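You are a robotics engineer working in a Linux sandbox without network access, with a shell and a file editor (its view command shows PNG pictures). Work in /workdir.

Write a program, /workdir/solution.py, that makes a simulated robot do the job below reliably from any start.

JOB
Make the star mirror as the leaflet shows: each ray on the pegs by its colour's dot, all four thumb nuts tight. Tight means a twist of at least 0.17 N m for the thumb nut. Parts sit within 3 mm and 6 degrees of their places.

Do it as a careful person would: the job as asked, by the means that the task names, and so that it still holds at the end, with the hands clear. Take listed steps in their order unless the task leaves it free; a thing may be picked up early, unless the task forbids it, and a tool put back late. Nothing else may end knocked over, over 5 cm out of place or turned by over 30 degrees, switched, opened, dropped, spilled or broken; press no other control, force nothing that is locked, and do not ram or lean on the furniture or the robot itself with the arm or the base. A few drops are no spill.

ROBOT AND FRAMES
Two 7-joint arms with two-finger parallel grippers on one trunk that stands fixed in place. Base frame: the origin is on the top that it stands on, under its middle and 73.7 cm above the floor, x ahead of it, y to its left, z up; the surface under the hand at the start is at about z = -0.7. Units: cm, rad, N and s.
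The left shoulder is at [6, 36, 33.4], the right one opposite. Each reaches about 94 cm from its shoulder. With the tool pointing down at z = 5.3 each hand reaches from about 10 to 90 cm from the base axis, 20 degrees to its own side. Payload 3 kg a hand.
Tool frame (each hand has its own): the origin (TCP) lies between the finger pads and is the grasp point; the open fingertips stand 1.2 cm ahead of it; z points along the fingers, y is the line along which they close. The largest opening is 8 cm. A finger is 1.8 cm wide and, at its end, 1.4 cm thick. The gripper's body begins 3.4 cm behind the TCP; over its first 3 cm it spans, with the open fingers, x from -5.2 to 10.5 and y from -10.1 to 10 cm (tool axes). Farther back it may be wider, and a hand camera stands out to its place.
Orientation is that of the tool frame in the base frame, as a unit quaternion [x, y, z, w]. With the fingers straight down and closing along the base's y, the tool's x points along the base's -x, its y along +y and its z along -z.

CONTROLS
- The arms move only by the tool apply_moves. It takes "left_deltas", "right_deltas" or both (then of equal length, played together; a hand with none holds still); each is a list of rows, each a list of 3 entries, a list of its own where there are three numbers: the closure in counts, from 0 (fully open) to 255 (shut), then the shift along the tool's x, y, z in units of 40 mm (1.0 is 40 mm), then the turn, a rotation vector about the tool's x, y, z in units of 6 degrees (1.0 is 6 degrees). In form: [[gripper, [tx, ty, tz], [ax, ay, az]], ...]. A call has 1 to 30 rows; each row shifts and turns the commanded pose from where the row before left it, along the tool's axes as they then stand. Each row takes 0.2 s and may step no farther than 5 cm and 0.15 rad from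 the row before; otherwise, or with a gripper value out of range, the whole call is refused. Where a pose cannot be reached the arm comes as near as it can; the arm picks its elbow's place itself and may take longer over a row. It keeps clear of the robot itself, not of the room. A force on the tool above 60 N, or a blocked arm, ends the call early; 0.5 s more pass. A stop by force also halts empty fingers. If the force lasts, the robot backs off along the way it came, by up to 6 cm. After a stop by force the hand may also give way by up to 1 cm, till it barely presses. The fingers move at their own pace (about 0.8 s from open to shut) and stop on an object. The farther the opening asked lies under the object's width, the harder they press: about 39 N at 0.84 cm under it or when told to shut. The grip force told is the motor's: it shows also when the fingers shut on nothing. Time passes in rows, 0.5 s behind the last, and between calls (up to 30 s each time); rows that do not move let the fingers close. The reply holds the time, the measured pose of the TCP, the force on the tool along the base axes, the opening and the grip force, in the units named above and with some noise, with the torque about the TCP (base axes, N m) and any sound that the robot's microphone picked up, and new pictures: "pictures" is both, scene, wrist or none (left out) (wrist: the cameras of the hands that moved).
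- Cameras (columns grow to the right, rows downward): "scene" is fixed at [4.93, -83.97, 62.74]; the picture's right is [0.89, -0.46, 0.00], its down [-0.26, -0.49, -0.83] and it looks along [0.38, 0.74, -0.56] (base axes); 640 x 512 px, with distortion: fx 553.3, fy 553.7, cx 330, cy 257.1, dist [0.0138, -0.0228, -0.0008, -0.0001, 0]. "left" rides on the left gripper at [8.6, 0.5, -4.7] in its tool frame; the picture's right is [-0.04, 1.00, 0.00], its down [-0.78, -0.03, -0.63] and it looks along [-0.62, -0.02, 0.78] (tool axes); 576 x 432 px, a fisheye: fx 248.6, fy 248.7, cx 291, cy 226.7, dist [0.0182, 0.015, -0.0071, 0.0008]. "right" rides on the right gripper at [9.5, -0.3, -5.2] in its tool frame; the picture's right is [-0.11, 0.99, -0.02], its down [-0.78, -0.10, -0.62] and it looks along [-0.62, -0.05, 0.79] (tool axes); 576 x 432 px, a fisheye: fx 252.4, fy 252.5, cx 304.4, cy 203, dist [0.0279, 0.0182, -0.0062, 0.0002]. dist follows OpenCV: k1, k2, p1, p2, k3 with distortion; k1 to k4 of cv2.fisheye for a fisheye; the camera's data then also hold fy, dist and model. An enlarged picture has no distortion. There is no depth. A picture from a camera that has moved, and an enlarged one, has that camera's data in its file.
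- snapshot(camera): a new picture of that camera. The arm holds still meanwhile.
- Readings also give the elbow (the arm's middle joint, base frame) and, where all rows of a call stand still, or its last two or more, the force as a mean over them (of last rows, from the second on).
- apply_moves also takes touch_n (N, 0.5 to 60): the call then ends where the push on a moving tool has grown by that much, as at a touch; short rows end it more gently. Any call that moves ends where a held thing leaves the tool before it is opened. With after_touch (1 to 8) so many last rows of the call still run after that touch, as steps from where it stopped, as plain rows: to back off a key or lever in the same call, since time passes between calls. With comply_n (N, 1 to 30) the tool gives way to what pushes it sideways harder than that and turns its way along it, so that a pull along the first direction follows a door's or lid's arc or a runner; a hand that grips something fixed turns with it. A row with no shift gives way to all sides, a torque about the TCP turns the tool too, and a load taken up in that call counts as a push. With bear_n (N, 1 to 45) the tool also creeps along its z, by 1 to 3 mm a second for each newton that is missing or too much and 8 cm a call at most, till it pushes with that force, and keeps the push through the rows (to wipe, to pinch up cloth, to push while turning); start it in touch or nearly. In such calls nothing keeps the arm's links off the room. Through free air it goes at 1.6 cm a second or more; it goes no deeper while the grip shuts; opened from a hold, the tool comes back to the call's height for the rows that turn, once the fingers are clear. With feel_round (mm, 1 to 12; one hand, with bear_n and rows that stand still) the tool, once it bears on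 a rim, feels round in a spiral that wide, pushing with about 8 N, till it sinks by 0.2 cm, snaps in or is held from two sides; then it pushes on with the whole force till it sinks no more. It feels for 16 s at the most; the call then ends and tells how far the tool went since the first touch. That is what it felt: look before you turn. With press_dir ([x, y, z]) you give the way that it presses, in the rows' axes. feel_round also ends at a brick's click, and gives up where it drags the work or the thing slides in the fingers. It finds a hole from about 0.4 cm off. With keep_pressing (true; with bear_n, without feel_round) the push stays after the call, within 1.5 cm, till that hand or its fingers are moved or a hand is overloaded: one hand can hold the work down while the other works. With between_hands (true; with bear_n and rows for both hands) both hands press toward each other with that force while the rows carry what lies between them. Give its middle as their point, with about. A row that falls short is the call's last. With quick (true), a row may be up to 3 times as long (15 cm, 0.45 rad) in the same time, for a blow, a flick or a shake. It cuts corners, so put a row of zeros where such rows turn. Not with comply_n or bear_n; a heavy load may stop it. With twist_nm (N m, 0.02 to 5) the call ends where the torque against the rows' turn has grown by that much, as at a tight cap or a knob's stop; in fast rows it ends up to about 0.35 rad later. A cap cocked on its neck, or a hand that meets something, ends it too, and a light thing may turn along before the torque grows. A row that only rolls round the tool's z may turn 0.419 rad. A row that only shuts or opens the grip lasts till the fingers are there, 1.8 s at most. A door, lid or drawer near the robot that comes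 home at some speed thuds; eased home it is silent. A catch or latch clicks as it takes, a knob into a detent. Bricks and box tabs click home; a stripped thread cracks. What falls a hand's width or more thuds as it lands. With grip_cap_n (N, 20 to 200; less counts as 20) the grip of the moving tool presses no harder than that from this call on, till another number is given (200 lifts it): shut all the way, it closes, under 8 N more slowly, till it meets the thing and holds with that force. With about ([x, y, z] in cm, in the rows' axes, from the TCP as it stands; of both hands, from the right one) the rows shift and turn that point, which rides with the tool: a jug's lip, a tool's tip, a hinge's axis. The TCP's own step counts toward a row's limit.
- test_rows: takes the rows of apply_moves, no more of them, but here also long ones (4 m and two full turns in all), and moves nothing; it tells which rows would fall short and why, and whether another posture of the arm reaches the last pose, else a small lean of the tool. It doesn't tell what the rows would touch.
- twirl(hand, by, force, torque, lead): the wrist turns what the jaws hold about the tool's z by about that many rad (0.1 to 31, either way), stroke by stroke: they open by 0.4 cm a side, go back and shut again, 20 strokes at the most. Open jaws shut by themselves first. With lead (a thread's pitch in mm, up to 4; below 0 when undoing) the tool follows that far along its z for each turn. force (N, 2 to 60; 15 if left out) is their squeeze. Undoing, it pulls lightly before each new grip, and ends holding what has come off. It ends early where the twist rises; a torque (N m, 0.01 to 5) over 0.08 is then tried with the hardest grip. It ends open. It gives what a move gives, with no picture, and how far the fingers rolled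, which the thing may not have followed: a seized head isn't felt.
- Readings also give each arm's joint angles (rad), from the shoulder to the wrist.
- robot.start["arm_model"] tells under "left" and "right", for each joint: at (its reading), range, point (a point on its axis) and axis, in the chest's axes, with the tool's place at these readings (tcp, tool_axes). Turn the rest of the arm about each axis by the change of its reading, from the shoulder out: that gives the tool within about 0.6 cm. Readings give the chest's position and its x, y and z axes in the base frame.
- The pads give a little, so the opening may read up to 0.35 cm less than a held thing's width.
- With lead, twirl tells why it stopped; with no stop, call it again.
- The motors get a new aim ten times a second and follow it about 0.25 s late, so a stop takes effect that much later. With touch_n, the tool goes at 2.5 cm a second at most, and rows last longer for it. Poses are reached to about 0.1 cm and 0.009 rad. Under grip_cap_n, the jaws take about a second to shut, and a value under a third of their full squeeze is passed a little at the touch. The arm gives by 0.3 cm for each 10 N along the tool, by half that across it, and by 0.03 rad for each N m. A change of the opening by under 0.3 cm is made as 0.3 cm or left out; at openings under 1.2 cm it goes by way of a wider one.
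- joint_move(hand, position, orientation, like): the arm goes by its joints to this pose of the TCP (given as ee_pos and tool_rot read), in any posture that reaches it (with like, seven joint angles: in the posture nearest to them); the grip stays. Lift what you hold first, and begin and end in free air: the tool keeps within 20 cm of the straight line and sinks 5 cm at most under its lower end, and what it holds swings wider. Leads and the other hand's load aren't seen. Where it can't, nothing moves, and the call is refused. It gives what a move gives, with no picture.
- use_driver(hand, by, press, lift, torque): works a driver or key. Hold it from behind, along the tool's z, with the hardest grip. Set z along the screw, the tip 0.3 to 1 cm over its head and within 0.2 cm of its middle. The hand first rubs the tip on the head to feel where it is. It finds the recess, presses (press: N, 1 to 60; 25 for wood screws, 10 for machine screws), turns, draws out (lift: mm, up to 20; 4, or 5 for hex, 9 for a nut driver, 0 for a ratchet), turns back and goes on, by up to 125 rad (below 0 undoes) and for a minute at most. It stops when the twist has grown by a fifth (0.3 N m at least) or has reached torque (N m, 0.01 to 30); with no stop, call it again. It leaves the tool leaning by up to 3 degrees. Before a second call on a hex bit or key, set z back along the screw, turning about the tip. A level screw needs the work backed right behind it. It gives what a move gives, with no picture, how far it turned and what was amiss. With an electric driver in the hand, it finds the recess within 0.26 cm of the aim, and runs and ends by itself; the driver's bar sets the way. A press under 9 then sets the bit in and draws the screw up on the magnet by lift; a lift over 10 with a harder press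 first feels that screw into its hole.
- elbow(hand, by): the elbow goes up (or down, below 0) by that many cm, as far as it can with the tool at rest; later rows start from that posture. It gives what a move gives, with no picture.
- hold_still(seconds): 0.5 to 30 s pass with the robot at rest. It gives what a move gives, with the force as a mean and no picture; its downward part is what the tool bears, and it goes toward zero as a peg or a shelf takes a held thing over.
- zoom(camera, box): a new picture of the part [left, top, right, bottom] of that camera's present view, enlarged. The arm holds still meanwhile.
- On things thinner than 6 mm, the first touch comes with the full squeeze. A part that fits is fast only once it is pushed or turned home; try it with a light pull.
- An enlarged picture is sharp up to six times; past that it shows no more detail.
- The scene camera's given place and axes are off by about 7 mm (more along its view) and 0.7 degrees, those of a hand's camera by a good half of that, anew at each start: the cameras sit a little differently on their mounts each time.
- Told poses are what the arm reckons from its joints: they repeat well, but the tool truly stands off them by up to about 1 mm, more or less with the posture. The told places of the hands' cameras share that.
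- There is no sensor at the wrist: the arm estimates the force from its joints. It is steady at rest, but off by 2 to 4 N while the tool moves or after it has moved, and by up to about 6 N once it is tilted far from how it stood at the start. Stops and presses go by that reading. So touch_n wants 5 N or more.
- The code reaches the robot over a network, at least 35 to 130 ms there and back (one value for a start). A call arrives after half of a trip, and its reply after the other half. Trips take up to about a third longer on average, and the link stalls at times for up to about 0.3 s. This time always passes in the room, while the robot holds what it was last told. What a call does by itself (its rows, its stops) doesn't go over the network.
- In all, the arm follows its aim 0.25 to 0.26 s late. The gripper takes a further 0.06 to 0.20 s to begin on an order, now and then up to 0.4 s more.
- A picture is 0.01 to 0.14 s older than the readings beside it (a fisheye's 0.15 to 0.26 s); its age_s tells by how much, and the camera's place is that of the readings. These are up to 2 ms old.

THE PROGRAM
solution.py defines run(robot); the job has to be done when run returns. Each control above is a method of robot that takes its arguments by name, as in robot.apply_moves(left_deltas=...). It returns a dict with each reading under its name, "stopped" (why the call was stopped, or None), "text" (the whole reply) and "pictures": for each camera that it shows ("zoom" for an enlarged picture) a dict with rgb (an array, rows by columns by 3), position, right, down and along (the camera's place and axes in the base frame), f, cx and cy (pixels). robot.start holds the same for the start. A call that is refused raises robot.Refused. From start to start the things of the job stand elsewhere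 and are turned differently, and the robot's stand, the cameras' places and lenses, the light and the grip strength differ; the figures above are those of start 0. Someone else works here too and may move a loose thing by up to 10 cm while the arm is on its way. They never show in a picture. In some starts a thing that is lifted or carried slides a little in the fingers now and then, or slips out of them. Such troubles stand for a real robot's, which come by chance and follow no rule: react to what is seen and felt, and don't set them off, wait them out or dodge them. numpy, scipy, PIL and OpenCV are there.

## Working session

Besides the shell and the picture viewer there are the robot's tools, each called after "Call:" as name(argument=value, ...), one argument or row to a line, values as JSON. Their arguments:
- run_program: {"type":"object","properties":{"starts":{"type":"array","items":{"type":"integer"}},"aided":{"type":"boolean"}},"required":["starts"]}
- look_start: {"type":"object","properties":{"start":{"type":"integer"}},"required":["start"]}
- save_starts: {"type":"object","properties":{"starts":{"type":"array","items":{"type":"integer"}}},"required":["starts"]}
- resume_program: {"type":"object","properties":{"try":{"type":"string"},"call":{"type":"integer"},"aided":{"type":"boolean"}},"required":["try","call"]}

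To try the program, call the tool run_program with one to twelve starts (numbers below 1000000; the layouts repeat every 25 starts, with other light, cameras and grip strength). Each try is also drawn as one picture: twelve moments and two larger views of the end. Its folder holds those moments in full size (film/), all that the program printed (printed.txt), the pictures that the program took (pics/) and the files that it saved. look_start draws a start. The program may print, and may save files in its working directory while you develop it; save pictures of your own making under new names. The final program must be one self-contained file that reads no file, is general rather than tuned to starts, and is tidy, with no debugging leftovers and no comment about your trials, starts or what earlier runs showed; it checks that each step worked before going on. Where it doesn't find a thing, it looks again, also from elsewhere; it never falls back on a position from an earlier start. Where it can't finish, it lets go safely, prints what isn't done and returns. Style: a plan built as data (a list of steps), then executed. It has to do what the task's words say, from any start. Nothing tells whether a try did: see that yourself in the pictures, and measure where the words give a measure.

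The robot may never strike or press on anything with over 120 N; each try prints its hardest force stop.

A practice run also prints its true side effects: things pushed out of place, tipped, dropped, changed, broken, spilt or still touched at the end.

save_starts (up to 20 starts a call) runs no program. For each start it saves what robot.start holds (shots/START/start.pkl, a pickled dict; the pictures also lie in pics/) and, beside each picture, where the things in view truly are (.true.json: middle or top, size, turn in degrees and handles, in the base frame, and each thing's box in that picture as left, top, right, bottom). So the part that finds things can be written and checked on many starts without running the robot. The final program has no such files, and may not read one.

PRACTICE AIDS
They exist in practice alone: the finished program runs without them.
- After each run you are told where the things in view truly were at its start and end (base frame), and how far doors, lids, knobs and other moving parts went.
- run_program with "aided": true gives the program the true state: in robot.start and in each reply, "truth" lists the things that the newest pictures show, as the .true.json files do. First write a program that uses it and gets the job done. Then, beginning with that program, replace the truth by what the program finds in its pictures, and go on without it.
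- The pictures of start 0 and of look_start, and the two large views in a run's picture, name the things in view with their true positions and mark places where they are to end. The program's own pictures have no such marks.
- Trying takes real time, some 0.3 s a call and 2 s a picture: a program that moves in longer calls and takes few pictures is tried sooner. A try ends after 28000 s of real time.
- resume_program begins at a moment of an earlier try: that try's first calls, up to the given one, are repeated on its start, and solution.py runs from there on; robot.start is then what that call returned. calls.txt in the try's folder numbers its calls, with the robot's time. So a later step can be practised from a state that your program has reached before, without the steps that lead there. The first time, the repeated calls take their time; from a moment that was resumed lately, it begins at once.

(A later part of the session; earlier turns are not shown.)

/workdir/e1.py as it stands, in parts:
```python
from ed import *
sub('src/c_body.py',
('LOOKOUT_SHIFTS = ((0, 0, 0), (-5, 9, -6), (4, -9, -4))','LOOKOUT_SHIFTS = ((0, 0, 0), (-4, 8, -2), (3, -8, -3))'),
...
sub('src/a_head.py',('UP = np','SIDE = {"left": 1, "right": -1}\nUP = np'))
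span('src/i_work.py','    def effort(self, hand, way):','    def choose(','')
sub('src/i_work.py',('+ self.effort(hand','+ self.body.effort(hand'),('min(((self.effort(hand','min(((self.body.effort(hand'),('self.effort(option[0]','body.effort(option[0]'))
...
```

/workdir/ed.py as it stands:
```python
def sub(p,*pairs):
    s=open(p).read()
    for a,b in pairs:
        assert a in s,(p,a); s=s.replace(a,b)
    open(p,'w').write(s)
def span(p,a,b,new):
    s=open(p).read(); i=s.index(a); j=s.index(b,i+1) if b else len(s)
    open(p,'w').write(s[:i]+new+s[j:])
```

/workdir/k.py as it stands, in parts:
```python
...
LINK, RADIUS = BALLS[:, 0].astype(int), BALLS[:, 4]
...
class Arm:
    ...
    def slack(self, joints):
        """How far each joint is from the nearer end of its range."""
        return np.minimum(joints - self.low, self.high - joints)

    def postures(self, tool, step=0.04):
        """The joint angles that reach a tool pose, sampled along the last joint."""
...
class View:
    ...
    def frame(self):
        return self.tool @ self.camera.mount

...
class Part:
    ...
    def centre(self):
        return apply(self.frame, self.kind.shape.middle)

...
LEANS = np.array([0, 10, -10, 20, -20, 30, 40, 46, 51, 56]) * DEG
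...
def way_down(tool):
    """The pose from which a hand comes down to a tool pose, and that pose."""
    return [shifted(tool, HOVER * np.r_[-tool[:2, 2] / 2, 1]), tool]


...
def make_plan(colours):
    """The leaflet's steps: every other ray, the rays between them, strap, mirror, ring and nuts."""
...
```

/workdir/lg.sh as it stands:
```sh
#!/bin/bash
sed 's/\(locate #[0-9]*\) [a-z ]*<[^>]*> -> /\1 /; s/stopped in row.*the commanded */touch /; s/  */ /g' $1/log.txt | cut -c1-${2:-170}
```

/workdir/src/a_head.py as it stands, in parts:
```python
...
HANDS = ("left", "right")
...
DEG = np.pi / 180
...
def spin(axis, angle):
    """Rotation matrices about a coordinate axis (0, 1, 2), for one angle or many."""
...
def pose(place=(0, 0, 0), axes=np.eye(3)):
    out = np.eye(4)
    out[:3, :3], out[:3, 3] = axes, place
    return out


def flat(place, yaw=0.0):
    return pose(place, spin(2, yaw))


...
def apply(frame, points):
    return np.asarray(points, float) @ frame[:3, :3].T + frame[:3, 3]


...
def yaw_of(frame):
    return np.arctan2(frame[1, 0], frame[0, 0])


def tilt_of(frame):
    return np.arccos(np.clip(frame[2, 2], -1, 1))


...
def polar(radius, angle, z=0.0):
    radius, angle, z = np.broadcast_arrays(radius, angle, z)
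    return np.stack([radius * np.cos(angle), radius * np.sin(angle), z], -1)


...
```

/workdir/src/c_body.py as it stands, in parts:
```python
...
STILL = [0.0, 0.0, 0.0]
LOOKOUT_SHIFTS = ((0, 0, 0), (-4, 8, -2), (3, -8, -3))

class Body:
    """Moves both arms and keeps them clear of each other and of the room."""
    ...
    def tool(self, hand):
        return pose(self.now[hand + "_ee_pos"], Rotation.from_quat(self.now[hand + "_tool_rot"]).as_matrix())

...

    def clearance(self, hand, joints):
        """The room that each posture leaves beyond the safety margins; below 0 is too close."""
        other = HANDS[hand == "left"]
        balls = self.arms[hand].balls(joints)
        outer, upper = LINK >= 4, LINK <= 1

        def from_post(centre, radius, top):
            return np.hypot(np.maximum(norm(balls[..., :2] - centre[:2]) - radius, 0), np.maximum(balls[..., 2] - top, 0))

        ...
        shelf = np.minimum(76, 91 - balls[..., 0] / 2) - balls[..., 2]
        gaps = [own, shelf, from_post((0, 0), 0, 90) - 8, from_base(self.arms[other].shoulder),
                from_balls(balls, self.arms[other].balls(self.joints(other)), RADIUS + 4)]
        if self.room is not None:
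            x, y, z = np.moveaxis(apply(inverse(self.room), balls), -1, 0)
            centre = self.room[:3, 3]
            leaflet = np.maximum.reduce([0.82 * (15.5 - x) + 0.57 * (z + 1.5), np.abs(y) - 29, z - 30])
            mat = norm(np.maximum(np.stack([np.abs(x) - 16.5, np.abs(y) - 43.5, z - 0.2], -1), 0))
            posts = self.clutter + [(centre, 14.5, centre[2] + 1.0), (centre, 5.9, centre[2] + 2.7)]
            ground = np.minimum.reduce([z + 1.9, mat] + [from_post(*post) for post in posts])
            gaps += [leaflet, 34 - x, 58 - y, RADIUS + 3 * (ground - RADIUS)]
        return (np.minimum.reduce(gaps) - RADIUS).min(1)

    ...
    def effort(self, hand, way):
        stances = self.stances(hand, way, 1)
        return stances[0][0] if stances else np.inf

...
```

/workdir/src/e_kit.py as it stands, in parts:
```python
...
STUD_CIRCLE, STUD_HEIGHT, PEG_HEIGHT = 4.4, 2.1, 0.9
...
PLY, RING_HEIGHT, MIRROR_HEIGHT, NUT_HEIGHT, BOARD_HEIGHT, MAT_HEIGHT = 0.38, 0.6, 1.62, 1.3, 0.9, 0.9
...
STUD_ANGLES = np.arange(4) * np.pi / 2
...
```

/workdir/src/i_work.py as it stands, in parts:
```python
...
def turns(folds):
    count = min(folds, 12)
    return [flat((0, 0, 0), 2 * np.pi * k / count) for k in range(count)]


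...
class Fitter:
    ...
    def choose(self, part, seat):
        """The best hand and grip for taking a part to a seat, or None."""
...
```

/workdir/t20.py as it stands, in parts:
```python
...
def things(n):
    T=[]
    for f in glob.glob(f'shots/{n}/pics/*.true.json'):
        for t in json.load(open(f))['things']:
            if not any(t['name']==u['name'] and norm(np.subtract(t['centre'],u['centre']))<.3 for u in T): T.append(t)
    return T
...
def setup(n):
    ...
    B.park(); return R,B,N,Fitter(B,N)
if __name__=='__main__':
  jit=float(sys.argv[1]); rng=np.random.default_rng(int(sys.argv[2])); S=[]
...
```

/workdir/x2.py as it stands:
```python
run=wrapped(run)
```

```bash
cd /workdir && python3 - <<'E'
from ed import *
sub('src/c_body.py',('(-4, 8, -2), (3, -8, -3))','(-4, 8, -2), (-1, -8, -3))'))
E
./build.sh dev.py x2.py; ./lg.sh runs/025_start61 | sed -n '15,34p;183,196p'; cat > t29.py <<'E'
from t20 import *
import inspect,textwrap
src=textwrap.dedent(inspect.getsource(Body.clearance)).replace('return (np.minimum.reduce(gaps) - RADIUS).min(1)','return np.array(gaps+[z+1.9,mat]+[np.minimum.reduce([from_post(*p) for p in posts])])-RADIUS').replace('def clearance','def terms')
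exec(src)
NAMES='own shelf post obase oarm leaflet wall side ground table mat clutter'.split()
def show(B,h,q):
    return ' '.join('%s %.1f(%d:%d)'%(k,v.min(),LINK[v.argmin()],v.argmin()) for k,v in zip(NAMES,terms(B,h,q)) if v.min()<3)
if __name__=='__main__':
    R,B,N,F=setup(11)
    B.clutter=[(u.centre,u.kind.shape.radius,u.top+.3) for u in N.parts if 'ray' not in u.kind.name]
    p=[u for u in N.parts if u.kind.name=='mirror'][0]; p.frame=flat((16.89,-25.36,0.08),-13.3*DEG)@pose(axes=spin(0,15.1*DEG))
    for h in HANDS:
      for lean in LEANS:
        best=(-99,)
        for turn in np.arange(-180,180,10):
            T=p.frame@flat((0,0,0),turn*DEG)@p.kind.grips[0].tool(N.scale,lean); q=B.arms[h].postures(T); q=q[B.arms[h].slack(q).min(1)>.04]
            if len(q):
                c=B.clearance(h,q); k=c.argmax()
                if c[k]>best[0]: best=(c[k],turn,q[k],B.effort(h,way_down(T)))
        if len(best)>1: print(h,round(lean/DEG),'%.1f'%best[0],best[1],best[2],'%.1f'%best[3],show(B,h,best[2]))
E
python3 t29.py
```

```text
 locate #46 S0.98<38.84 14.25 0.57 y-13.0 t0.5> d [ 0.35 0.35 -0.43 0.32 0.37 0.29] 0.1s
 locate #49 S0.98<38.00 14.15 0.57 y-13.0 t0.4> d [-0.44 0.07 -0.43 -0.36 -0.06 0.29] 0.2s
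 locate #52 S0.97<38.40 14.49 0.57 y-13.0 t0.4> d [-0.13 0.49 -0.43 -0.18 0.39 0.31] 0.2s
 #56 apply_moves touch <38.45 14.03 2.17 y166.8 t0.2>
dot_colours @76 #57
 board #62 0.92 [-0.02 -0.04 -0.01 0.01] 
 -> [pink teal pink teal pink teal pink teal]
survey [pink ray teal ray hanger strap clamp ring mirror] @84 #63
 locate #68 S0.79<28.32 -2.90 0.76 y177.7 t0.3> d [ 0.07 0.36 0.6 -0.13 0.28 -1.07] 2.6s
 locate #69 S0.76<40.00 -4.91 0.68 y-20.1 t0.3> d [ 0.08 -0.36 0.53 0.19 0.26 3.67] 2.5s
 locate #70 S0.76<40.15 -14.85 0.80 y160.4 t0.7> d [ 0. 0.35 0.64 -0.49 0.49 -4.72] 2.8s
 locate #71 S0.80<24.13 -11.06 0.75 y3.3 t0.2> d [ 0.18 -0.05 0.59 0.1 0.17 -4.38] 3.2s
 locate #72 S0.87<36.79 -23.28 0.84 y-19.3 t0.1> d [ 0.02 -0.22 0.68 0.07 -0.03 4.37] 0.6s
 locate #73 S0.85<16.89 -25.36 0.08 y-13.3 t15.2> d [-0.3 -0.14 -0.08 15.1 0.16 0. ] 0.3s
 locate #75 S0.79<39.10 41.60 0.71 y160.9 t0.4> d [-0. 0.24 0.55 -0.31 0.17 -4.21] 2.4s
 locate #76 S0.87<52.30 38.14 0.79 y161.5 t0.2> d [ 0.11 0.32 0.64 -0.14 0.18 -3.57] 0.3s
 locate #77 S0.88<48.50 30.55 0.73 y-9.6 t0.1> d [-0.09 -0.2 0.58 0.11 0.07 3.62] 0.2s
 locate #78 S0.91<34.50 34.36 0.84 y-8.6 t2.4> d [-0.09 -0.22 0.69 2.15 0.99 4.68] 0.2s
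 locate #79 S0.93<54.69 48.29 0.84 y-34.7 t0.2> d [-0.03 -0.25 0.68 -0.14 -0.16 0.05] 0.3s
survey [thumb nut] @88 #79
fit mirror @426 #348
 survey [mirror] @426 #348
 choose mirror<16.89 -25.36 0.08 y-13.3 t15.2> mirror -> None
 !! fit Trouble('no mirror is seen within reach')
Trouble: no mirror is seen within reach
recover @429 #349
fit mirror @429 #349
 survey [mirror] @429 #349
 locate #353 S0.87<16.87 -25.38 0.05 y-14.0 t15.1> d [-0.2 -0.03 -0.1 14.99 0.48 0. ] 0.1s
 choose mirror<16.87 -25.38 0.05 y-14.0 t15.1> mirror -> None
 !! fit Trouble('no mirror is seen within reach')
Trouble: no mirror is seen within reach
recover @432 #353
fit mirror @432 #353
left 0 -6.9 10 [ 0.5   1.58  1.38  1.55 -1.51  1.63  1.99] inf obase -3.1(5:21) oarm -6.9(5:21)
left 10 -3.2 90 [ 0.49  1.28  1.11  1.71 -1.29  1.18 -2.89] inf obase -2.5(7:44) oarm -3.2(5:21)
left -10 -2.8 -120 [ 0.41  1.5   1.3   1.66 -1.41  1.38 -0.29] inf obase -1.5(7:27) oarm -2.8(5:21)
left 20 -1.1 100 [-2.33 -0.85 -2.56  1.88 -0.88  0.57 -2.81] inf obase -1.1(7:27) oarm 0.3(5:21)
left -20 -0.5 -130 [-2.64 -1.16 -2.17  1.74 -0.91  0.92 -0.65] inf obase -0.5(7:27) oarm 1.4(5:21) mat 2.9(7:44)
left 30 -0.7 110 [-2.82 -1.33 -1.99  1.93 -1.78  0.97 -2.29] inf obase -0.7(7:27)
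left 40 0.0 110 [ 0.21  1.48  1.21  2.01 -2.09  0.97 -2.21] inf obase 0.0(7:27) mat 2.4(7:40)
left 46 0.6 110 [ 0.24  1.36  1.12  2.02 -2.18  0.79 -2.05] 5.2 obase 0.6(7:27) mat 1.8(7:40)
left 51 1.0 110 [ 0.16  1.49  1.16  2.05 -2.36  0.84 -2.05] 5.4 obase 1.0(7:27) mat 1.2(7:40)
left 56 1.5 100 [-2.45 -0.92 -2.53  1.84 -2.7   0.16 -1.17] 5.5 obase 1.5(7:44) ground 2.3(7:40) table 2.9(7:40) mat 0.8(7:40)
right 10 -2.7 10 [-0.14  0.31  0.72  2.98  2.51  0.14 -1.93] inf own -2.7(5:21)
right -10 -1.5 -130 [-2.66 -0.24 -2.8   2.98  2.54  0.15  0.75] inf own -1.5(7:27)
right 20 -1.1 100 [ 0.77  0.26 -0.22  2.95 -2.46  0.07  1.51] inf own -1.1(7:27)
right -20 -0.5 -130 [ 0.1   0.42  0.58  2.83  2.66 -0.12  0.47] inf own -0.5(7:27) mat 2.9(7:44)
right 30 -0.7 110 [-1.45 -0.47  2.4   2.84 -2.56 -0.12  1.87] inf own -0.7(7:27) post 0.0(3:10)
right 40 0.0 110 [ 1.15  0.55  0.29  2.8   2.18 -0.41 -2.37] inf own 0.0(7:27) post 0.4(3:13) mat 2.4(7:40)
right 46 0.2 0 [ 0.06  0.29  0.22  2.98  0.79  0.71 -0.41] inf own 0.2(7:44) ground 0.7(7:38) table 1.8(7:36) mat 0.2(7:38) clutter 2.8(7:27)
right 51 0.5 70 [-1.79 -0.23  2.69  2.99  0.18  0.6  -0.33] 4.5 own 0.5(7:44) mat 1.2(7:36)
right 56 1.5 100 [-1.68 -0.24  2.76  2.99 -0.41  0.61 -0.01] inf own 1.5(7:44) ground 2.3(7:40) table 2.9(7:40) mat 0.8(7:40)
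```

View /workdir/start0/pics/000_scene.png

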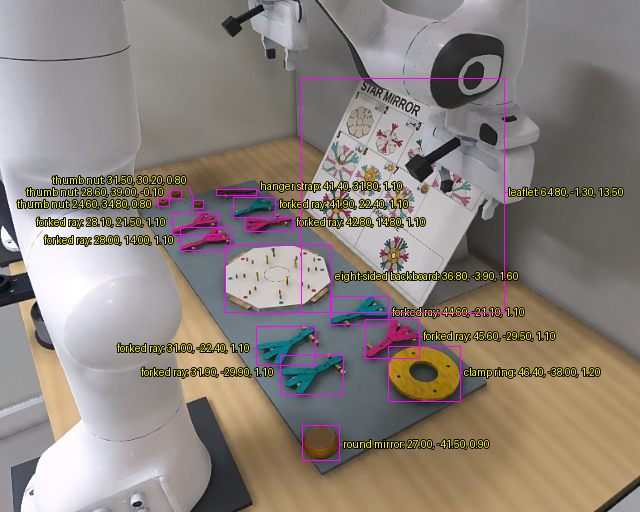

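```bash
cd /workdir; python3 - <<'E'
from t20 import *
for n in (0,11,36):
    for t in things(n): print(n,t['name'],t['centre'],t['size'],t.get('foot_top_z'))
E
grep -h "choose\|touch" runs/025_start31/log.txt | ./lg.sh runs/025_start31 | grep "choose" | cut -c1-150; grep -n "MAT_HEIGHT" src/*.py; ls runs/025_start61 | grep -v "^v0"
```

```text
0 forked ray [28.1, 21.5, 1.1] [10.4, 5.8, 0.4] [0.9, 1.3]
0 forked ray [31.0, -22.4, 1.1] [10.4, 5.8, 0.4] [0.9, 1.3]
0 forked ray [45.6, -29.5, 1.1] [10.4, 5.8, 0.4] [0.9, 1.3]
0 forked ray [44.6, -21.1, 1.1] [10.4, 5.8, 0.4] [0.9, 1.3]
0 forked ray [28.0, 14.0, 1.1] [10.4, 5.8, 0.4] [0.9, 1.3]
0 forked ray [41.9, 22.4, 1.1] [10.4, 5.8, 0.4] [0.9, 1.3]
0 forked ray [42.8, 14.8, 1.1] [10.4, 5.8, 0.4] [0.9, 1.3]
0 forked ray [31.9, -29.9, 1.1] [10.4, 5.8, 0.4] [0.9, 1.3]
0 hanger strap [41.4, 31.8, 1.1] [2.2, 9.5, 0.4] [0.9, 1.3]
0 round mirror [27.0, -41.5, 0.9] [5.0, 5.0, 1.5] [0.2, 1.7]
0 clamp ring [46.4, -38.0, 1.2] [10.7, 10.7, 0.6] [0.9, 1.5]
0 thumb nut [24.6, 34.8, 0.8] [2.3, 2.3, 1.2] [0.2, 1.4]
0 thumb nut [31.5, 30.2, 0.8] [2.3, 2.3, 1.2] [0.2, 1.4]
0 thumb nut [28.6, 39.0, -0.1] [2.3, 2.3, 1.2] [-0.7, 0.5]
0 leaflet [64.8, -1.3, 13.5] [44.9, 20.6, 28.4] [-0.7, 27.7]
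0 eight-sided backboard [36.8, -3.9, 1.6] [21.0, 21.0, 2.8] [0.2, 2.9]
11 forked ray [38.0, 41.9, 1.1] [10.9, 6.1, 0.4] [0.9, 1.3]
11 forked ray [49.6, 30.4, 1.1] [10.9, 6.1, 0.4] [0.9, 1.3]
11 forked ray [27.3, -2.9, 1.1] [10.9, 6.1, 0.4] [0.9, 1.3]
11 forked ray [35.6, 34.2, 1.1] [10.9, 6.1, 0.4] [0.9, 1.3]
11 forked ray [39.1, -14.5, 1.1] [10.9, 6.1, 0.4] [0.9, 1.3]
11 forked ray [51.2, 38.5, 1.1] [10.9, 6.1, 0.4] [0.9, 1.3]
11 forked ray [41.1, -5.4, 1.1] [10.9, 6.1, 0.4] [0.9, 1.3]
11 forked ray [25.3, -11.1, 1.1] [10.9, 6.1, 0.4] [0.9, 1.3]
11 hanger strap [54.7, 48.3, 1.1] [2.3, 10.0, 0.4] [0.9, 1.2]
11 round mirror [16.8, -25.5, 0.7] [5.2, 5.2, 1.5] [-0.8, 2.2]
11 clamp ring [36.8, -23.3, 1.2] [11.2, 11.2, 0.6] [0.9, 1.5]
11 thumb nut [31.2, 47.6, 0.7] [2.4, 2.4, 1.3] [0.1, 1.4]
11 thumb nut [35.3, 61.3, -0.1] [2.4, 2.4, 1.3] [-0.8, 0.5]
11 thumb nut [44.3, 45.0, 0.7] [2.4, 2.4, 1.3] [0.1, 1.4]
11 thumb nut [45.4, 54.2, 0.7] [2.4, 2.4, 1.3] [0.1, 1.4]
11 leaflet [65.3, 1.3, 13.4] [44.8, 20.6, 28.3] [-0.8, 27.6]
36 forked ray [38.0, 41.9, 1.1] [10.9, 6.1, 0.4] [0.9, 1.3]
36 forked ray [49.6, 30.4, 1.1] [10.9, 6.1, 0.4] [0.9, 1.3]
36 forked ray [27.3, -2.9, 1.1] [10.9, 6.1, 0.4] [0.9, 1.3]
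36 forked ray [35.6, 34.2, 1.1] [10.9, 6.1, 0.4] [0.9, 1.3]
36 forked ray [39.1, -14.5, 1.1] [10.9, 6.1, 0.4] [0.9, 1.3]
36 forked ray [51.2, 38.5, 1.1] [10.9, 6.1, 0.4] [0.9, 1.3]
36 forked ray [41.1, -5.4, 1.1] [10.9, 6.1, 0.4] [0.9, 1.3]
36 forked ray [25.3, -11.1, 1.1] [10.9, 6.1, 0.4] [0.9, 1.3]
36 hanger strap [54.7, 48.3, 1.1] [2.3, 10.0, 0.4] [0.9, 1.2]
36 round mirror [16.8, -25.5, 0.7] [5.2, 5.2, 1.5] [-0.8, 2.2]
36 clamp ring [36.8, -23.3, 1.2] [11.2, 11.2, 0.6] [0.9, 1.5]
36 thumb nut [31.2, 47.6, 0.7] [2.4, 2.4, 1.3] [0.1, 1.4]
36 thumb nut [35.3, 61.3, -0.1] [2.4, 2.4, 1.3] [-0.8, 0.5]
36 thumb nut [44.3, 45.0, 0.7] [2.4, 2.4, 1.3] [0.1, 1.4]
36 thumb nut [45.4, 54.2, 0.7] [2.4, 2.4, 1.3] [0.1, 1.4]
36 leaflet [65.3, 1.3, 13.4] [44.8, 20.6, 28.3] [-0.8, 27.6]
 choose pink ray<46.24 30.71 0.92 y-175.9 t0.0> pink ray at 22.5 -> {left pink ray<46.24 30.71 0.92 y-175.9 t0.0> <0.25 0.00 0.95 y-0.0 t0.0>}
 choose pink ray<26.62 -15.37 0.93 y12.5 t0.0> pink ray at 112.5 -> {right pink ray<26.62 -15.37 0.93 y12.5 t0.0> <0.25 0.00 0.95 y180.0 t0.0>}
 choose pink ray<42.38 -6.41 0.94 y-20.9 t0.0> pink ray at 202.5 -> {right pink ray<42.38 -6.41 0.94 y-20.9 t0.0> <0.25 0.00 0.95 y180.0 t0.0>}
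 choose pink ray<27.29 -5.84 0.75 y-10.6 t0.0> pink ray at 292.5 -> {right pink ray<27.29 -5.84 0.75 y-10.6 t0.0> <0.25 0.00 0.95 y-0.0 t0.0>}
 choose teal ray<31.68 39.94 0.87 y160.9 t1.3> teal ray at 67.5 -> {left teal ray<31.68 39.94 0.87 y160.9 t1.3> <0.25 0.00 0.95 y180.0 t0.0>}
 choose teal ray<44.15 39.72 0.71 y5.8 t0.0> teal ray at 157.5 -> {left teal ray<44.15 39.72 0.71 y5.8 t0.0> <0.25 0.00 0.95 y180.0 t0.0>}
 choose teal ray<28.65 31.79 0.86 y-12.8 t1.2> teal ray at 247.5 -> {right teal ray<28.65 31.79 0.86 y-12.8 t1.2> <0.25 0.00 0.95 y-0.0 t0.0>}
 choose teal ray<41.51 -15.13 0.88 y-5.3 t0.0> teal ray at 337.5 -> {right teal ray<41.51 -15.13 0.88 y-5.3 t0.0> <0.25 0.00 0.95 y180.0 t0.0>}
 choose hanger strap<46.01 49.12 0.84 y-2.8 t0.0> hanger strap at 0 -> {left hanger strap<46.01 49.12 0.84 y-2.8 t0.0> <-0.49 0.00 1.00 y180.0 t0.0>}
 choose mirror<20.59 -21.63 0.27 y-2.6 t0.0> mirror -> {left mirror<20.59 -21.63 0.27 y-2.6 t0.0> <0.00 0.00 1.74 y90.0 t0.0>}
 choose clamp ring<42.23 -25.27 1.06 y-2.3 t0.0> clamp ring -> {right clamp ring<42.23 -25.27 1.06 y-2.3 t0.0> <2.78 -2.78 1.25 y-135.0 t0.0>}
 choose thumb nut<16.74 48.99 -0.63 y24.6 t0.0> thumb nut at 0 -> {left thumb nut<16.74 48.99 -0.63 y24.6 t0.0> <0.00 0.00 1.88 y-15.0 t10.0>}
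 choose thumb nut<22.29 57.59 -0.59 y3.9 t0.0> thumb nut at 180 -> {left thumb nut<22.29 57.59 -0.59 y3.9 t0.0> <0.00 0.00 1.88 y-135.0 t10.0>}
 choose thumb nut<34.05 48.61 0.25 y23.3 t0.0> thumb nut at 90 -> {left thumb nut<34.05 48.61 0.25 y23.3 t0.0> <0.00 0.00 1.88 y-105.0 t10.0>}
 choose thumb nut<38.80 51.93 0.22 y20.5 t0.0> thumb nut at 270 -> {left thumb nut<38.80 51.93 0.22 y20.5 t0.0> <0.00 0.00 1.74 y-165.0 t0.0>}
src/e_kit.py:6:PLY, RING_HEIGHT, MIRROR_HEIGHT, NUT_HEIGHT, BOARD_HEIGHT, MAT_HEIGHT = 0.38, 0.6, 1.62, 1.3, 0.9, 0.9
calls.txt
film
film.png
log.txt
pics
printed.txt
solution.py
```

```bash
cd /workdir && python3 - <<'E'
from ed import *
sub('src/c_body.py',('''            posts = self.clutter + [(centre, 14.5, centre[2] + 1.0), (centre, 5.9, centre[2] + 2.7)]
''','''            posts = self.clutter + [(centre, 14.5, centre[2] + 1.0)]
            posts += [(stud, 1.4, centre[2] + 2.6) for stud in apply(self.room, polar(STUD_CIRCLE, STUD_ANGLES))]
'''))
sub('src/i_work.py',('count = min(folds, 12)','count = min(folds, 36)'))
sub('src/e_kit.py',(', BOARD_HEIGHT, MAT_HEIGHT = 0.38, 0.6, 1.62, 1.3, 0.9, 0.9',', BOARD_HEIGHT = 0.38, 0.6, 1.62, 1.3, 0.9'))
E
./build.sh dev.py x2.py; cat > t30.py <<'E'
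from t20 import *
R,B,N,F=setup(11)
B.clutter=[(u.centre,u.kind.shape.radius,u.top+.3) for u in N.parts if 'ray' not in u.kind.name]
N.parts=[u for u in N.parts if 'ray' not in u.kind.name]
p=[u for u in N.parts if u.kind.name=='mirror'][0]
seat=[s.seat for s in make_plan(['pink']*8) if s.seat.kind=='mirror'][0]
for dx,dy in ((0,0),(-.3,-.3),(-.6,-.6),(-1,-1),(.5,.5),(0,-3),(-3,3),(0,-10)):
    p.frame=flat((16.89+dx,-25.36+dy,0.08),-13.3*DEG)@pose(axes=spin(0,15.1*DEG)); t=time.time()
    m=F.choose(p,seat); print(dx,dy,m and (m.hand,180-tilt_of(m.hold)/DEG,180-tilt_of(m.source)/DEG,m.source[2,1],yaw_of(m.source)/DEG),'%.1fs'%(time.time()-t))
E
python3 t30.py; python3 t20.py 0 0 0 1 2 3 4 5 6 7 8 9 10 11
```

```text
0 0 ('left', np.float64(45.99999999999997), np.float64(30.899999999999977), np.float64(1.5951300633633666e-17), np.float64(-103.30000000000001)) 3.5s
-0.3 -0.3 None 3.3s
-0.6 -0.6 None 3.2s
-1 -1 None 3.0s
0.5 0.5 ('left', np.float64(20.0), np.float64(7.704769835791126), np.float64(-0.08909778938294145), np.float64(57.854412293567044)) 2.5s
0 -3 None 2.9s
-3 3 ('left', np.float64(40.0), np.float64(39.765199858334), np.float64(0.25654685980591585), np.float64(-171.88487835751334)) 3.6s
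0 -10 None 2.5s
5 high thumb nut left [19.9  38.1   0.61] [ 0.44  0.04 -0.65  2.9   0.11  1.01 -0.01] [ 1.13  0.41  0.02  2.19 -0.49  1.26 -0.33] [ 1.    0.71  9.81  0.    0.   46.    1.62  0.07]
7 high thumb nut left [24.4  54.7   0.71] [-0.38 -0.03 -0.45  2.89  0.1   0.62  0.11] [ 0.15 -0.03  0.41  2.82 -0.29  0.67 -0.33] [ 1.    0.86  9.77  0.    0.   20.    1.87  0.05]
8 high thumb nut left [17.3  55.3   0.83] [-1.09 -0.02 -0.01  2.87  0.13  0.8   0.07] [-0.34  0.06  0.62  2.69 -0.    0.92  0.07] [ 1.    0.76 10.08  0.    0.   30.    1.62  0.05]
8 high thumb nut left [16.7  62.2   0.83] [-1.23  0.01  0.09  2.83 -0.2   0.64 -0.17] [ 0.36 -0.1   0.21  2.89 -0.06  0.7  -0.13] [ 1.    1.59 10.02  0.    0.   20.    1.85  0.05]
10 high thumb nut left [14.9  60.7   0.81] [-1.25 -0.04 -0.04  2.9   0.24  0.61  0.19] [ 0.49 -0.11  0.04  2.91 -0.08  0.69 -0.09] [ 1.    1.74  9.98  0.    0.   20.    1.66  0.05]
11 high mirror left [ 16.8  -25.5   -0.02] [1.05 0.7  0.29 1.79 0.18 0.82 1.03] [ 0.73  0.21 -0.08  2.49 -0.16  0.77 -0.25] [ 1.    1.28  8.97  0.    0.   20.    3.31  0.07]
178 moves len top flip flip lean tchoose troute
[1.11 1.71 8.99 0.13 0.03 2.   0.57 0.07]
[[ 1.    1.44  8.56  0.    0.    0.    0.2   0.06]
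 [ 1.    2.91 10.27  1.    0.   10.    1.63  0.1 ]
 [ 3.    5.17 17.6   1.    1.   46.    3.67  0.38]]
```

Call:
run_program(
  starts=[51,53,54,58,59,60,86],
)

```text
start 51: the program ran to its end; ended at 8 s after 6 calls; force stops 0; side effects: none; picture: runs/029_start51/film.png
truly, at the start (base frame, cm): forked ray middle [31.8, 38.3, 1.4], turned 175.0 degrees; forked ray middle [30.7, 30.4, 1.4], turned -16.0 degrees; forked ray middle [43.2, -16.8, 1.4], turned 1.0 degrees; forked ray middle [29.6, -8.3, 1.4], turned 8.0 degrees; forked ray middle [44.6, -8.3, 1.4], turned 5.0 degrees; forked ray middle [45.9, 29.1, 1.4], turned 16.0 degrees; forked ray middle [45.9, 37.7, 1.4], turned 173.0 degrees; forked ray middle [29.7, -16.8, 1.4], turned -177.0 degrees; hanger strap middle [46.8, 48.3, 1.4], turned 73.0 degrees; round mirror middle [23.3, -23.6, 1.2], turned -174.0 degrees; clamp ring middle [43.4, -26.4, 1.5], turned 81.0 degrees; thumb nut middle [29.2, 44.0, 1.1], turned 55.0 degrees; thumb nut middle [24.8, 56.4, 0.2], turned -1.0 degrees; thumb nut middle [32.8, 44.9, 1.1], turned -145.0 degrees; thumb nut middle [45.9, 55.4, 0.2], turned 134.0 degrees; leaflet middle [65.1, 10.0, 11.9], turned -92.0 degrees
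truly, at the end (base frame, cm): forked ray middle [31.8, 38.3, 1.4], turned 175.0 degrees; forked ray middle [30.7, 30.4, 1.4], turned -16.0 degrees; forked ray middle [43.2, -16.8, 1.4], turned 1.0 degrees; forked ray middle [29.6, -8.3, 1.4], turned 8.0 degrees; forked ray middle [44.6, -8.3, 1.4], turned 5.0 degrees; forked ray middle [45.9, 29.1, 1.4], turned 16.0 degrees; forked ray middle [45.9, 37.7, 1.4], turned 173.0 degrees; forked ray middle [29.7, -16.8, 1.4], turned -177.0 degrees; hanger strap middle [46.8, 48.3, 1.4], turned 73.0 degrees; round mirror middle [23.3, -23.6, 1.2], turned -174.0 degrees; clamp ring middle [43.4, -26.4, 1.5], turned 81.0 degrees; thumb nut middle [29.2, 44.0, 1.1], turned 55.0 degrees; thumb nut middle [24.8, 56.4, 0.2], turned -1.0 degrees; thumb nut middle [32.8, 44.9, 1.1], turned -145.0 degrees; thumb nut middle [45.9, 55.4, 0.2], turned 134.0 degrees; leaflet middle [65.1, 10.0, 11.9], turned -92.0 degrees

start 53: the program ran to its end; ended at 1159 s after 929 calls; force stops 0; side effects: none; picture: runs/029_start53/film.png
truly, at the start (base frame, cm): forked ray middle [30.5, 46.4, 1.6], turned 170.0 degrees; forked ray middle [44.0, -0.9, 1.6], turned -7.0 degrees; forked ray middle [29.2, -0.6, 1.6], turned -168.0 degrees; forked ray middle [43.1, -9.5, 1.6], turned 6.0 degrees; forked ray middle [30.6, 37.5, 1.6], turned 3.0 degrees; forked ray middle [45.0, 45.5, 1.6], turned -2.0 degrees; forked ray middle [44.8, 37.7, 1.6], turned -10.0 degrees; forked ray middle [28.6, -8.8, 1.6], turned 177.0 degrees; hanger strap middle [46.1, 55.5, 1.6], turned -102.0 degrees; round mirror middle [21.3, -20.7, 1.4], turned 67.0 degrees; clamp ring middle [43.6, -19.0, 1.7], turned 72.0 degrees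; thumb nut middle [18.2, 53.0, 0.3], turned -128.0 degrees; thumb nut middle [23.8, 59.3, 1.2], turned -92.0 degrees; thumb nut middle [33.5, 55.7, 1.2], turned -61.0 degrees; thumb nut middle [45.2, 63.6, 0.3], turned 141.0 degrees; leaflet middle [63.3, 13.7, 12.2], turned -91.0 degrees
truly, at the end (base frame, cm): forked ray middle [44.8, 21.3, 1.7], turned 18.0 degrees; forked ray middle [29.3, 22.2, 1.7], turned 155.0 degrees; forked ray middle [39.6, 10.7, 1.6], turned -71.0 degrees; forked ray middle [33.2, 11.0, 1.6], turned -116.0 degrees; forked ray middle [34.2, 26.5, 1.7], turned 109.0 degrees; forked ray middle [40.5, 26.0, 1.7], turned 64.0 degrees; forked ray middle [29.0, 15.8, 1.6], turned -161.0 degrees; forked ray middle [44.4, 14.9, 1.6], turned -26.0 degrees; hanger strap middle [45.7, 17.9, 1.6], turned -94.0 degrees; round mirror middle [36.9, 18.5, 2.2], turned 100.0 degrees; clamp ring middle [36.8, 18.6, 2.1], turned 86.0 degrees; thumb nut middle [32.6, 18.8, 3.1], turned 84.0 degrees; thumb nut middle [37.2, 22.8, 3.1], turned -59.0 degrees; thumb nut middle [36.6, 14.2, 3.0], turned -18.0 degrees; thumb nut middle [41.2, 18.2, 3.0], turned -53.0 degrees

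start 54: the program ran to its end; ended at 1251 s after 1028 calls; force stops 0; side effects: none; picture: runs/029_start54/film.png
truly, at the start (base frame, cm): forked ray middle [33.7, 22.7, 1.6], turned -5.0 degrees; forked ray middle [34.7, 30.9, 1.6], turned -14.0 degrees; forked ray middle [48.2, 21.1, 1.6], turned 5.0 degrees; forked ray middle [29.1, -13.9, 1.6], turned -24.0 degrees; forked ray middle [49.5, 29.5, 1.6], turned 159.0 degrees; forked ray middle [27.9, -22.1, 1.6], turned 168.0 degrees; forked ray middle [42.2, -23.9, 1.6], turned -1.0 degrees; forked ray middle [42.8, -15.9, 1.6], turned -8.0 degrees; hanger strap middle [51.1, 39.2, 1.6], turned -70.0 degrees; round mirror middle [27.6, -34.5, 1.5], turned -120.0 degrees; clamp ring middle [40.8, -34.0, 1.7], turned -107.0 degrees; thumb nut middle [31.2, 39.9, 1.3], turned 88.0 degrees; thumb nut middle [36.3, 41.4, 1.3], turned -161.0 degrees; thumb nut middle [38.7, 36.0, 1.3], turned -40.0 degrees; thumb nut middle [53.1, 46.9, 0.4], turned -80.0 degrees; leaflet middle [65.2, -4.1, 13.5], turned -98.0 degrees
truly, at the end (base frame, cm): forked ray middle [46.4, 5.5, 1.7], turned 13.0 degrees; forked ray middle [42.7, 10.5, 1.7], turned 59.0 degrees; forked ray middle [36.5, 11.5, 1.7], turned 104.0 degrees; forked ray middle [31.4, 7.8, 1.7], turned 148.0 degrees; forked ray middle [30.4, 1.4, 1.7], turned -166.0 degrees; forked ray middle [45.5, -0.7, 1.7], turned -31.0 degrees; forked ray middle [40.5, -4.5, 1.7], turned -77.0 degrees; forked ray middle [34.2, -3.5, 1.7], turned -121.0 degrees; hanger strap middle [47.1, 2.2, 1.7], turned -97.0 degrees; round mirror middle [38.4, 3.5, 2.3], turned -66.0 degrees; clamp ring middle [38.5, 3.5, 2.2], turned -99.0 degrees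; thumb nut middle [37.8, -0.7, 3.1], turned -51.0 degrees; thumb nut middle [39.1, 7.7, 3.1], turned -126.0 degrees; thumb nut middle [34.3, 4.1, 3.1], turned 137.0 degrees; thumb nut middle [42.7, 2.8, 3.1], turned -43.0 degrees

start 58: the program ran to its end; ended at 1311 s after 1025 calls; force stops 0; side effects: none; picture: runs/029_start58/film.png
truly, at the start (base frame, cm): forked ray middle [24.8, 41.8, 1.2], turned 177.0 degrees; forked ray middle [23.7, 49.6, 1.2], turned 178.0 degrees; forked ray middle [39.0, 42.6, 1.2], turned 168.0 degrees; forked ray middle [27.4, -5.1, 1.2], turned -1.0 degrees; forked ray middle [39.0, 50.8, 1.2], turned -3.0 degrees; forked ray middle [41.8, -4.1, 1.2], turned 175.0 degrees; forked ray middle [27.2, 3.3, 1.2], turned 179.0 degrees; forked ray middle [41.3, 4.0, 1.2], turned -178.0 degrees; hanger strap middle [38.7, 60.4, 1.2], turned -119.0 degrees; round mirror middle [18.0, -14.9, 0.7], turned -85.0 degrees; clamp ring middle [42.9, -13.4, 1.3], turned -94.0 degrees; thumb nut middle [17.3, 55.3, 0.8], turned -121.0 degrees; thumb nut middle [16.7, 62.2, 0.8], turned 150.0 degrees; thumb nut middle [27.0, 55.8, 0.8], turned -71.0 degrees; thumb nut middle [30.7, 65.3, 0.8], turned -156.0 degrees; leaflet middle [60.6, 32.3, 12.5], turned -88.0 degrees
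truly, at the end (base frame, cm): forked ray middle [40.5, 26.4, 1.3], turned 24.0 degrees; forked ray middle [35.8, 30.7, 1.3], turned 69.0 degrees; forked ray middle [25.3, 19.5, 1.2], turned -156.0 degrees; forked ray middle [29.9, 15.1, 1.2], turned -111.0 degrees; forked ray middle [29.5, 30.5, 1.3], turned 114.0 degrees; forked ray middle [25.0, 25.9, 1.3], turned 159.0 degrees; forked ray middle [36.3, 15.3, 1.3], turned -66.0 degrees; forked ray middle [40.7, 19.9, 1.3], turned -22.0 degrees; hanger strap middle [41.5, 23.2, 1.3], turned -88.0 degrees; round mirror middle [32.9, 23.0, 1.8], turned 118.0 degrees; clamp ring middle [32.8, 23.0, 1.7], turned 2.0 degrees; thumb nut middle [32.7, 27.2, 2.7], turned 116.0 degrees; thumb nut middle [28.6, 22.8, 2.6], turned -74.0 degrees; thumb nut middle [33.0, 18.6, 2.6], turned 23.0 degrees; thumb nut middle [37.2, 23.0, 2.7], turned -119.0 degrees; leaflet middle [60.6, 32.3, 12.5], turned -88.0 degrees

start 59: the program ran to its end; ended at 1317 s after 1200 calls; force stops 0; side effects: none; picture: runs/029_start59/film.png
truly, at the start (base frame, cm): forked ray middle [46.2, 24.6, 1.6], turned 168.0 degrees; forked ray middle [27.9, -17.2, 1.6], turned 162.0 degrees; forked ray middle [31.4, 18.9, 1.6], turned 173.0 degrees; forked ray middle [41.4, -18.9, 1.6], turned -176.0 degrees; forked ray middle [41.2, -26.2, 1.6], turned -3.0 degrees; forked ray middle [32.2, 26.6, 1.6], turned 176.0 degrees; forked ray middle [45.9, 16.9, 1.6], turned 10.0 degrees; forked ray middle [27.5, -25.5, 1.6], turned 12.0 degrees; hanger strap middle [47.4, 34.4, 1.6], turned 89.0 degrees; round mirror middle [25.0, -43.9, 0.6], turned -163.0 degrees; clamp ring middle [40.0, -36.1, 1.7], turned -99.0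 degrees; thumb nut middle [32.2, 35.8, 1.3], turned -37.0 degrees; thumb nut middle [36.2, 45.2, 0.5], turned -109.0 degrees; thumb nut middle [35.4, 32.8, 1.3], turned -98.0 degrees; thumb nut middle [41.8, 38.6, 1.3], turned 90.0 degrees; leaflet middle [64.7, -3.1, 13.2], turned -96.0 degrees
truly, at the end (base frame, cm): forked ray middle [34.7, 7.5, 1.7], turned 103.0 degrees; forked ray middle [32.7, -7.0, 1.7], turned -122.0 degrees; forked ray middle [29.0, -2.2, 1.7], turned -166.0 degrees; forked ray middle [43.5, -4.2, 1.7], turned -34.0 degrees; forked ray middle [38.7, -7.7, 1.7], turned -75.0 degrees; forked ray middle [40.6, 6.7, 1.7], turned 58.0 degrees; forked ray middle [44.3, 1.9, 1.7], turned 11.0 degrees; forked ray middle [29.8, 3.8, 1.7], turned 150.0 degrees; hanger strap middle [44.8, -1.2, 1.7], turned -97.0 degrees; round mirror middle [36.6, -0.2, 2.3], turned 110.0 degrees; clamp ring middle [36.6, -0.2, 2.1], turned -98.0 degrees; thumb nut middle [37.1, 3.9, 3.0], turned 89.0 degrees; thumb nut middle [40.7, -0.7, 3.1], turned -166.0 degrees; thumb nut middle [36.1, -4.2, 3.0], turned 151.0 degrees; thumb nut middle [32.6, 0.4, 3.0], turned -72.0 degrees

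start 60: the program ran to its end; ended at 1283 s after 968 calls; force stops 0; side effects: none; picture: runs/029_start60/film.png
truly, at the start (base frame, cm): forked ray middle [28.3, -3.4, 1.2], turned -176.0 degrees; forked ray middle [37.8, 43.7, 1.2], turned 10.0 degrees; forked ray middle [27.1, 5.3, 1.2], turned -178.0 degrees; forked ray middle [42.3, 6.2, 1.2], turned -168.0 degrees; forked ray middle [23.8, 41.6, 1.2], turned 15.0 degrees; forked ray middle [37.4, 51.7, 1.2], turned 12.0 degrees; forked ray middle [23.0, 49.9, 1.2], turned -173.0 degrees; forked ray middle [42.6, -2.1, 1.2], turned 13.0 degrees; hanger strap middle [37.2, 60.9, 1.2], turned -105.0 degrees; round mirror middle [20.9, -18.5, 0.8], turned 36.0 degrees; clamp ring middle [44.1, -11.1, 1.3], turned -83.0 degrees; thumb nut middle [17.7, 58.3, 0.8], turned -176.0 degrees; thumb nut middle [14.9, 60.7, 0.8], turned -8.0 degrees; thumb nut middle [23.6, 58.9, 0.8], turned -1.0 degrees; thumb nut middle [31.6, 67.3, 0.0], turned 102.0 degrees; leaflet middle [59.3, 27.0, 12.9], turned -84.0 degrees
truly, at the end (base frame, cm): forked ray middle [36.5, 17.0, 1.2], turned -64.0 degrees; forked ray middle [35.4, 31.9, 1.3], turned 72.0 degrees; forked ray middle [25.7, 20.5, 1.2], turned -153.0 degrees; forked ray middle [30.4, 16.5, 1.2], turned -108.0 degrees; forked ray middle [40.1, 27.9, 1.2], turned 27.0 degrees; forked ray middle [25.2, 26.7, 1.2], turned 162.0 degrees; forked ray middle [29.2, 31.5, 1.2], turned 117.0 degrees; forked ray middle [40.6, 21.6, 1.3], turned -19.0 degrees; hanger strap middle [41.4, 24.8, 1.2], turned -86.0 degrees; round mirror middle [32.9, 24.2, 1.8], turned 0.0 degrees; clamp ring middle [32.9, 24.2, 1.7], turned 4.0 degrees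; thumb nut middle [32.5, 28.3, 2.6], turned 49.0 degrees; thumb nut middle [28.7, 23.9, 2.6], turned 25.0 degrees; thumb nut middle [33.2, 20.0, 2.6], turned 85.0 degrees; thumb nut middle [37.0, 24.5, 2.6], turned -117.0 degrees

start 86: the program ran to its end; ended at 8 s after 6 calls; force stops 0; side effects: none; picture: runs/029_start86/film.png
truly, at the start (base frame, cm): forked ray middle [38.0, 41.9, 1.1], turned 161.0 degrees; forked ray middle [49.6, 30.3, 1.1], turned -10.0 degrees; forked ray middle [27.3, -2.9, 1.1], turned 178.0 degrees; forked ray middle [35.6, 34.2, 1.1], turned -9.0 degrees; forked ray middle [39.1, -14.6, 1.1], turned 160.0 degrees; forked ray middle [51.2, 38.4, 1.1], turned 161.0 degrees; forked ray middle [41.1, -5.5, 1.1], turned -20.0 degrees; forked ray middle [25.3, -11.1, 1.1], turned 3.0 degrees; hanger strap middle [54.7, 48.3, 1.1], turned -125.0 degrees; round mirror middle [16.8, -25.5, 0.7], turned 173.0 degrees; clamp ring middle [36.8, -23.3, 1.2], turned 71.0 degrees; thumb nut middle [31.2, 47.6, 0.7], turned -125.0 degrees; thumb nut middle [35.3, 61.3, -0.1], turned -20.0 degrees; thumb nut middle [44.3, 45.0, 0.7], turned 13.0 degrees; thumb nut middle [45.4, 54.2, 0.7], turned 100.0 degrees; leaflet middle [65.3, 1.3, 13.4], turned -104.0 degrees
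truly, at the end (base frame, cm): forked ray middle [38.0, 41.9, 1.1], turned 161.0 degrees; forked ray middle [49.6, 30.3, 1.1], turned -10.0 degrees; forked ray middle [27.3, -2.9, 1.1], turned 178.0 degrees; forked ray middle [35.6, 34.2, 1.1], turned -9.0 degrees; forked ray middle [39.1, -14.6, 1.1], turned 160.0 degrees; forked ray middle [51.2, 38.4, 1.1], turned 161.0 degrees; forked ray middle [41.1, -5.5, 1.1], turned -20.0 degrees; forked ray middle [25.3, -11.1, 1.1], turned 3.0 degrees; hanger strap middle [54.7, 48.3, 1.1], turned -125.0 degrees; round mirror middle [16.8, -25.5, 0.7], turned 173.0 degrees; clamp ring middle [36.8, -23.3, 1.2], turned 71.0 degrees; thumb nut middle [31.2, 47.6, 0.7], turned -125.0 degrees; thumb nut middle [35.3, 61.3, -0.1], turned -20.0 degrees; thumb nut middle [44.3, 45.0, 0.7], turned 13.0 degrees; thumb nut middle [45.4, 54.2, 0.7], turned 100.0 degrees; leaflet middle [65.3, 1.3, 13.4], turned -104.0 degrees
```

```bash
cd /workdir; for d in runs/029*; do echo "== $d $(grep -h 'END\|assembled\|Not done' $d/log.txt | tr '\n' ' ')"; grep -n "^ *Trouble\|ODD\|FAILED\|Traceb" $d/log.txt | grep -v "ODD posture\|ODD refused" | cut -c1-200 | head -12; done; cat runs/029_start51/log.txt; cat runs/029_start51/calls.txt | cut -c1-200
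```

```text
== runs/029_start51 Not done: END 4.475721836090088 7.7 
3:Trouble: the left arm finds no clear way to [36. 28. 38.]
6:Trouble: the left arm finds no clear way to [36. 28. 38.]
9:Trouble: the left arm finds no clear way to [36. 28. 38.]
12:Trouble: the left arm finds no clear way to [36. 28. 38.]
13:Trouble: the left arm finds no clear way to [36. 28. 38.]
14:Trouble: the left arm finds no clear way to [36. 28. 38.]
== runs/029_start53 The star mirror is assembled and its four nuts are tight. END 1570.1057662963867 1158.6 
309:Trouble: the thumb nut is not seen where it was expected
== runs/029_start54 The star mirror is assembled and its four nuts are tight. END 1790.1360049247742 1250.8 
153:Trouble: the right arm finds no clear way to [34. 31.  8.]
155:   #237 apply_moves None ODD right hand out of reach, approached as far as the arm can: row 1 (row 1: the arm would meet the other arm; short by 0.7 cm and 0.0 rad) <33.16 30.83 7.77 y167.3 t1.4>
364:Trouble: the thumb nut is not seen where it was expected
381:Trouble: the thumb nut does not sit in the fingers as it should
== runs/029_start58 The star mirror is assembled and its four nuts are tight. END 2078.6856253147125 1311.1 
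196:Trouble: the mirror is not seen where it was expected
== runs/029_start59 The star mirror is assembled and its four nuts are tight. END 2074.29367685318 1316.7 
152:Trouble: the right arm finds no clear way to [33. 27.  8.]
154:   #238 apply_moves None ODD right hand out of reach, approached as far as the arm can: row 1 (row 1: the arm would meet the other arm; short by 1.3 cm and 0.0 rad) <32.53 26.58 8.06 y-3.2 t0.6>
201:Trouble: the right arm finds no clear way to [35. 27.  8.]
203:   #263 apply_moves None ODD right hand out of reach, approached as far as the arm can: row 1 (row 1: the arm would meet the other arm; short by 1.0 cm and 0.0 rad) <34.00 26.43 7.59 y-2.4 t1.2>
255:Trouble: the right arm finds no clear way to [33. 27.  8.]
257:   #303 apply_moves None ODD right hand out of reach, approached as far as the arm can: row 1 (row 1: the arm would meet the other arm; short by 0.4 cm and 0.0 rad) <32.43 26.54 8.14 y177.2 t0.9>
267:Trouble: a finger met something beside the teal ray
== runs/029_start60 The star mirror is assembled and its four nuts are tight. END 1897.2423174381256 1282.7 
== runs/029_start86 Not done: END 4.710414886474609 8.3 
3:Trouble: the left arm finds no clear way to [36. 28. 38.]
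6:Trouble: the left arm finds no clear way to [36. 28. 38.]
9:Trouble: the left arm finds no clear way to [36. 28. 38.]
12:Trouble: the left arm finds no clear way to [36. 28. 38.]
13:Trouble: the left arm finds no clear way to [36. 28. 38.]
14:Trouble: the left arm finds no clear way to [36. 28. 38.]
find_board  @5 #2
 !! find_board Trouble('the left arm finds no clear way to [36. 28. 38.]')
Trouble: the left arm finds no clear way to [36. 28. 38.]
find_board  @6 #4
 !! find_board Trouble('the left arm finds no clear way to [36. 28. 38.]')
Trouble: the left arm finds no clear way to [36. 28. 38.]
find_board  @8 #6
 !! find_board Trouble('the left arm finds no clear way to [36. 28. 38.]')
Trouble: the left arm finds no clear way to [36. 28. 38.]
Not done:
  everything
Trouble: the left arm finds no clear way to [36. 28. 38.]
Trouble: the left arm finds no clear way to [36. 28. 38.]
Trouble: the left arm finds no clear way to [36. 28. 38.]
The hands are lifted off the work, but not parked.
END 4.475721836090088 7.7
1 1.5 s apply_moves
2 4.7 s apply_moves
3 5.5 s apply_moves
4 6.2 s apply_moves
5 7.0 s apply_moves
6 7.7 s apply_moves
```

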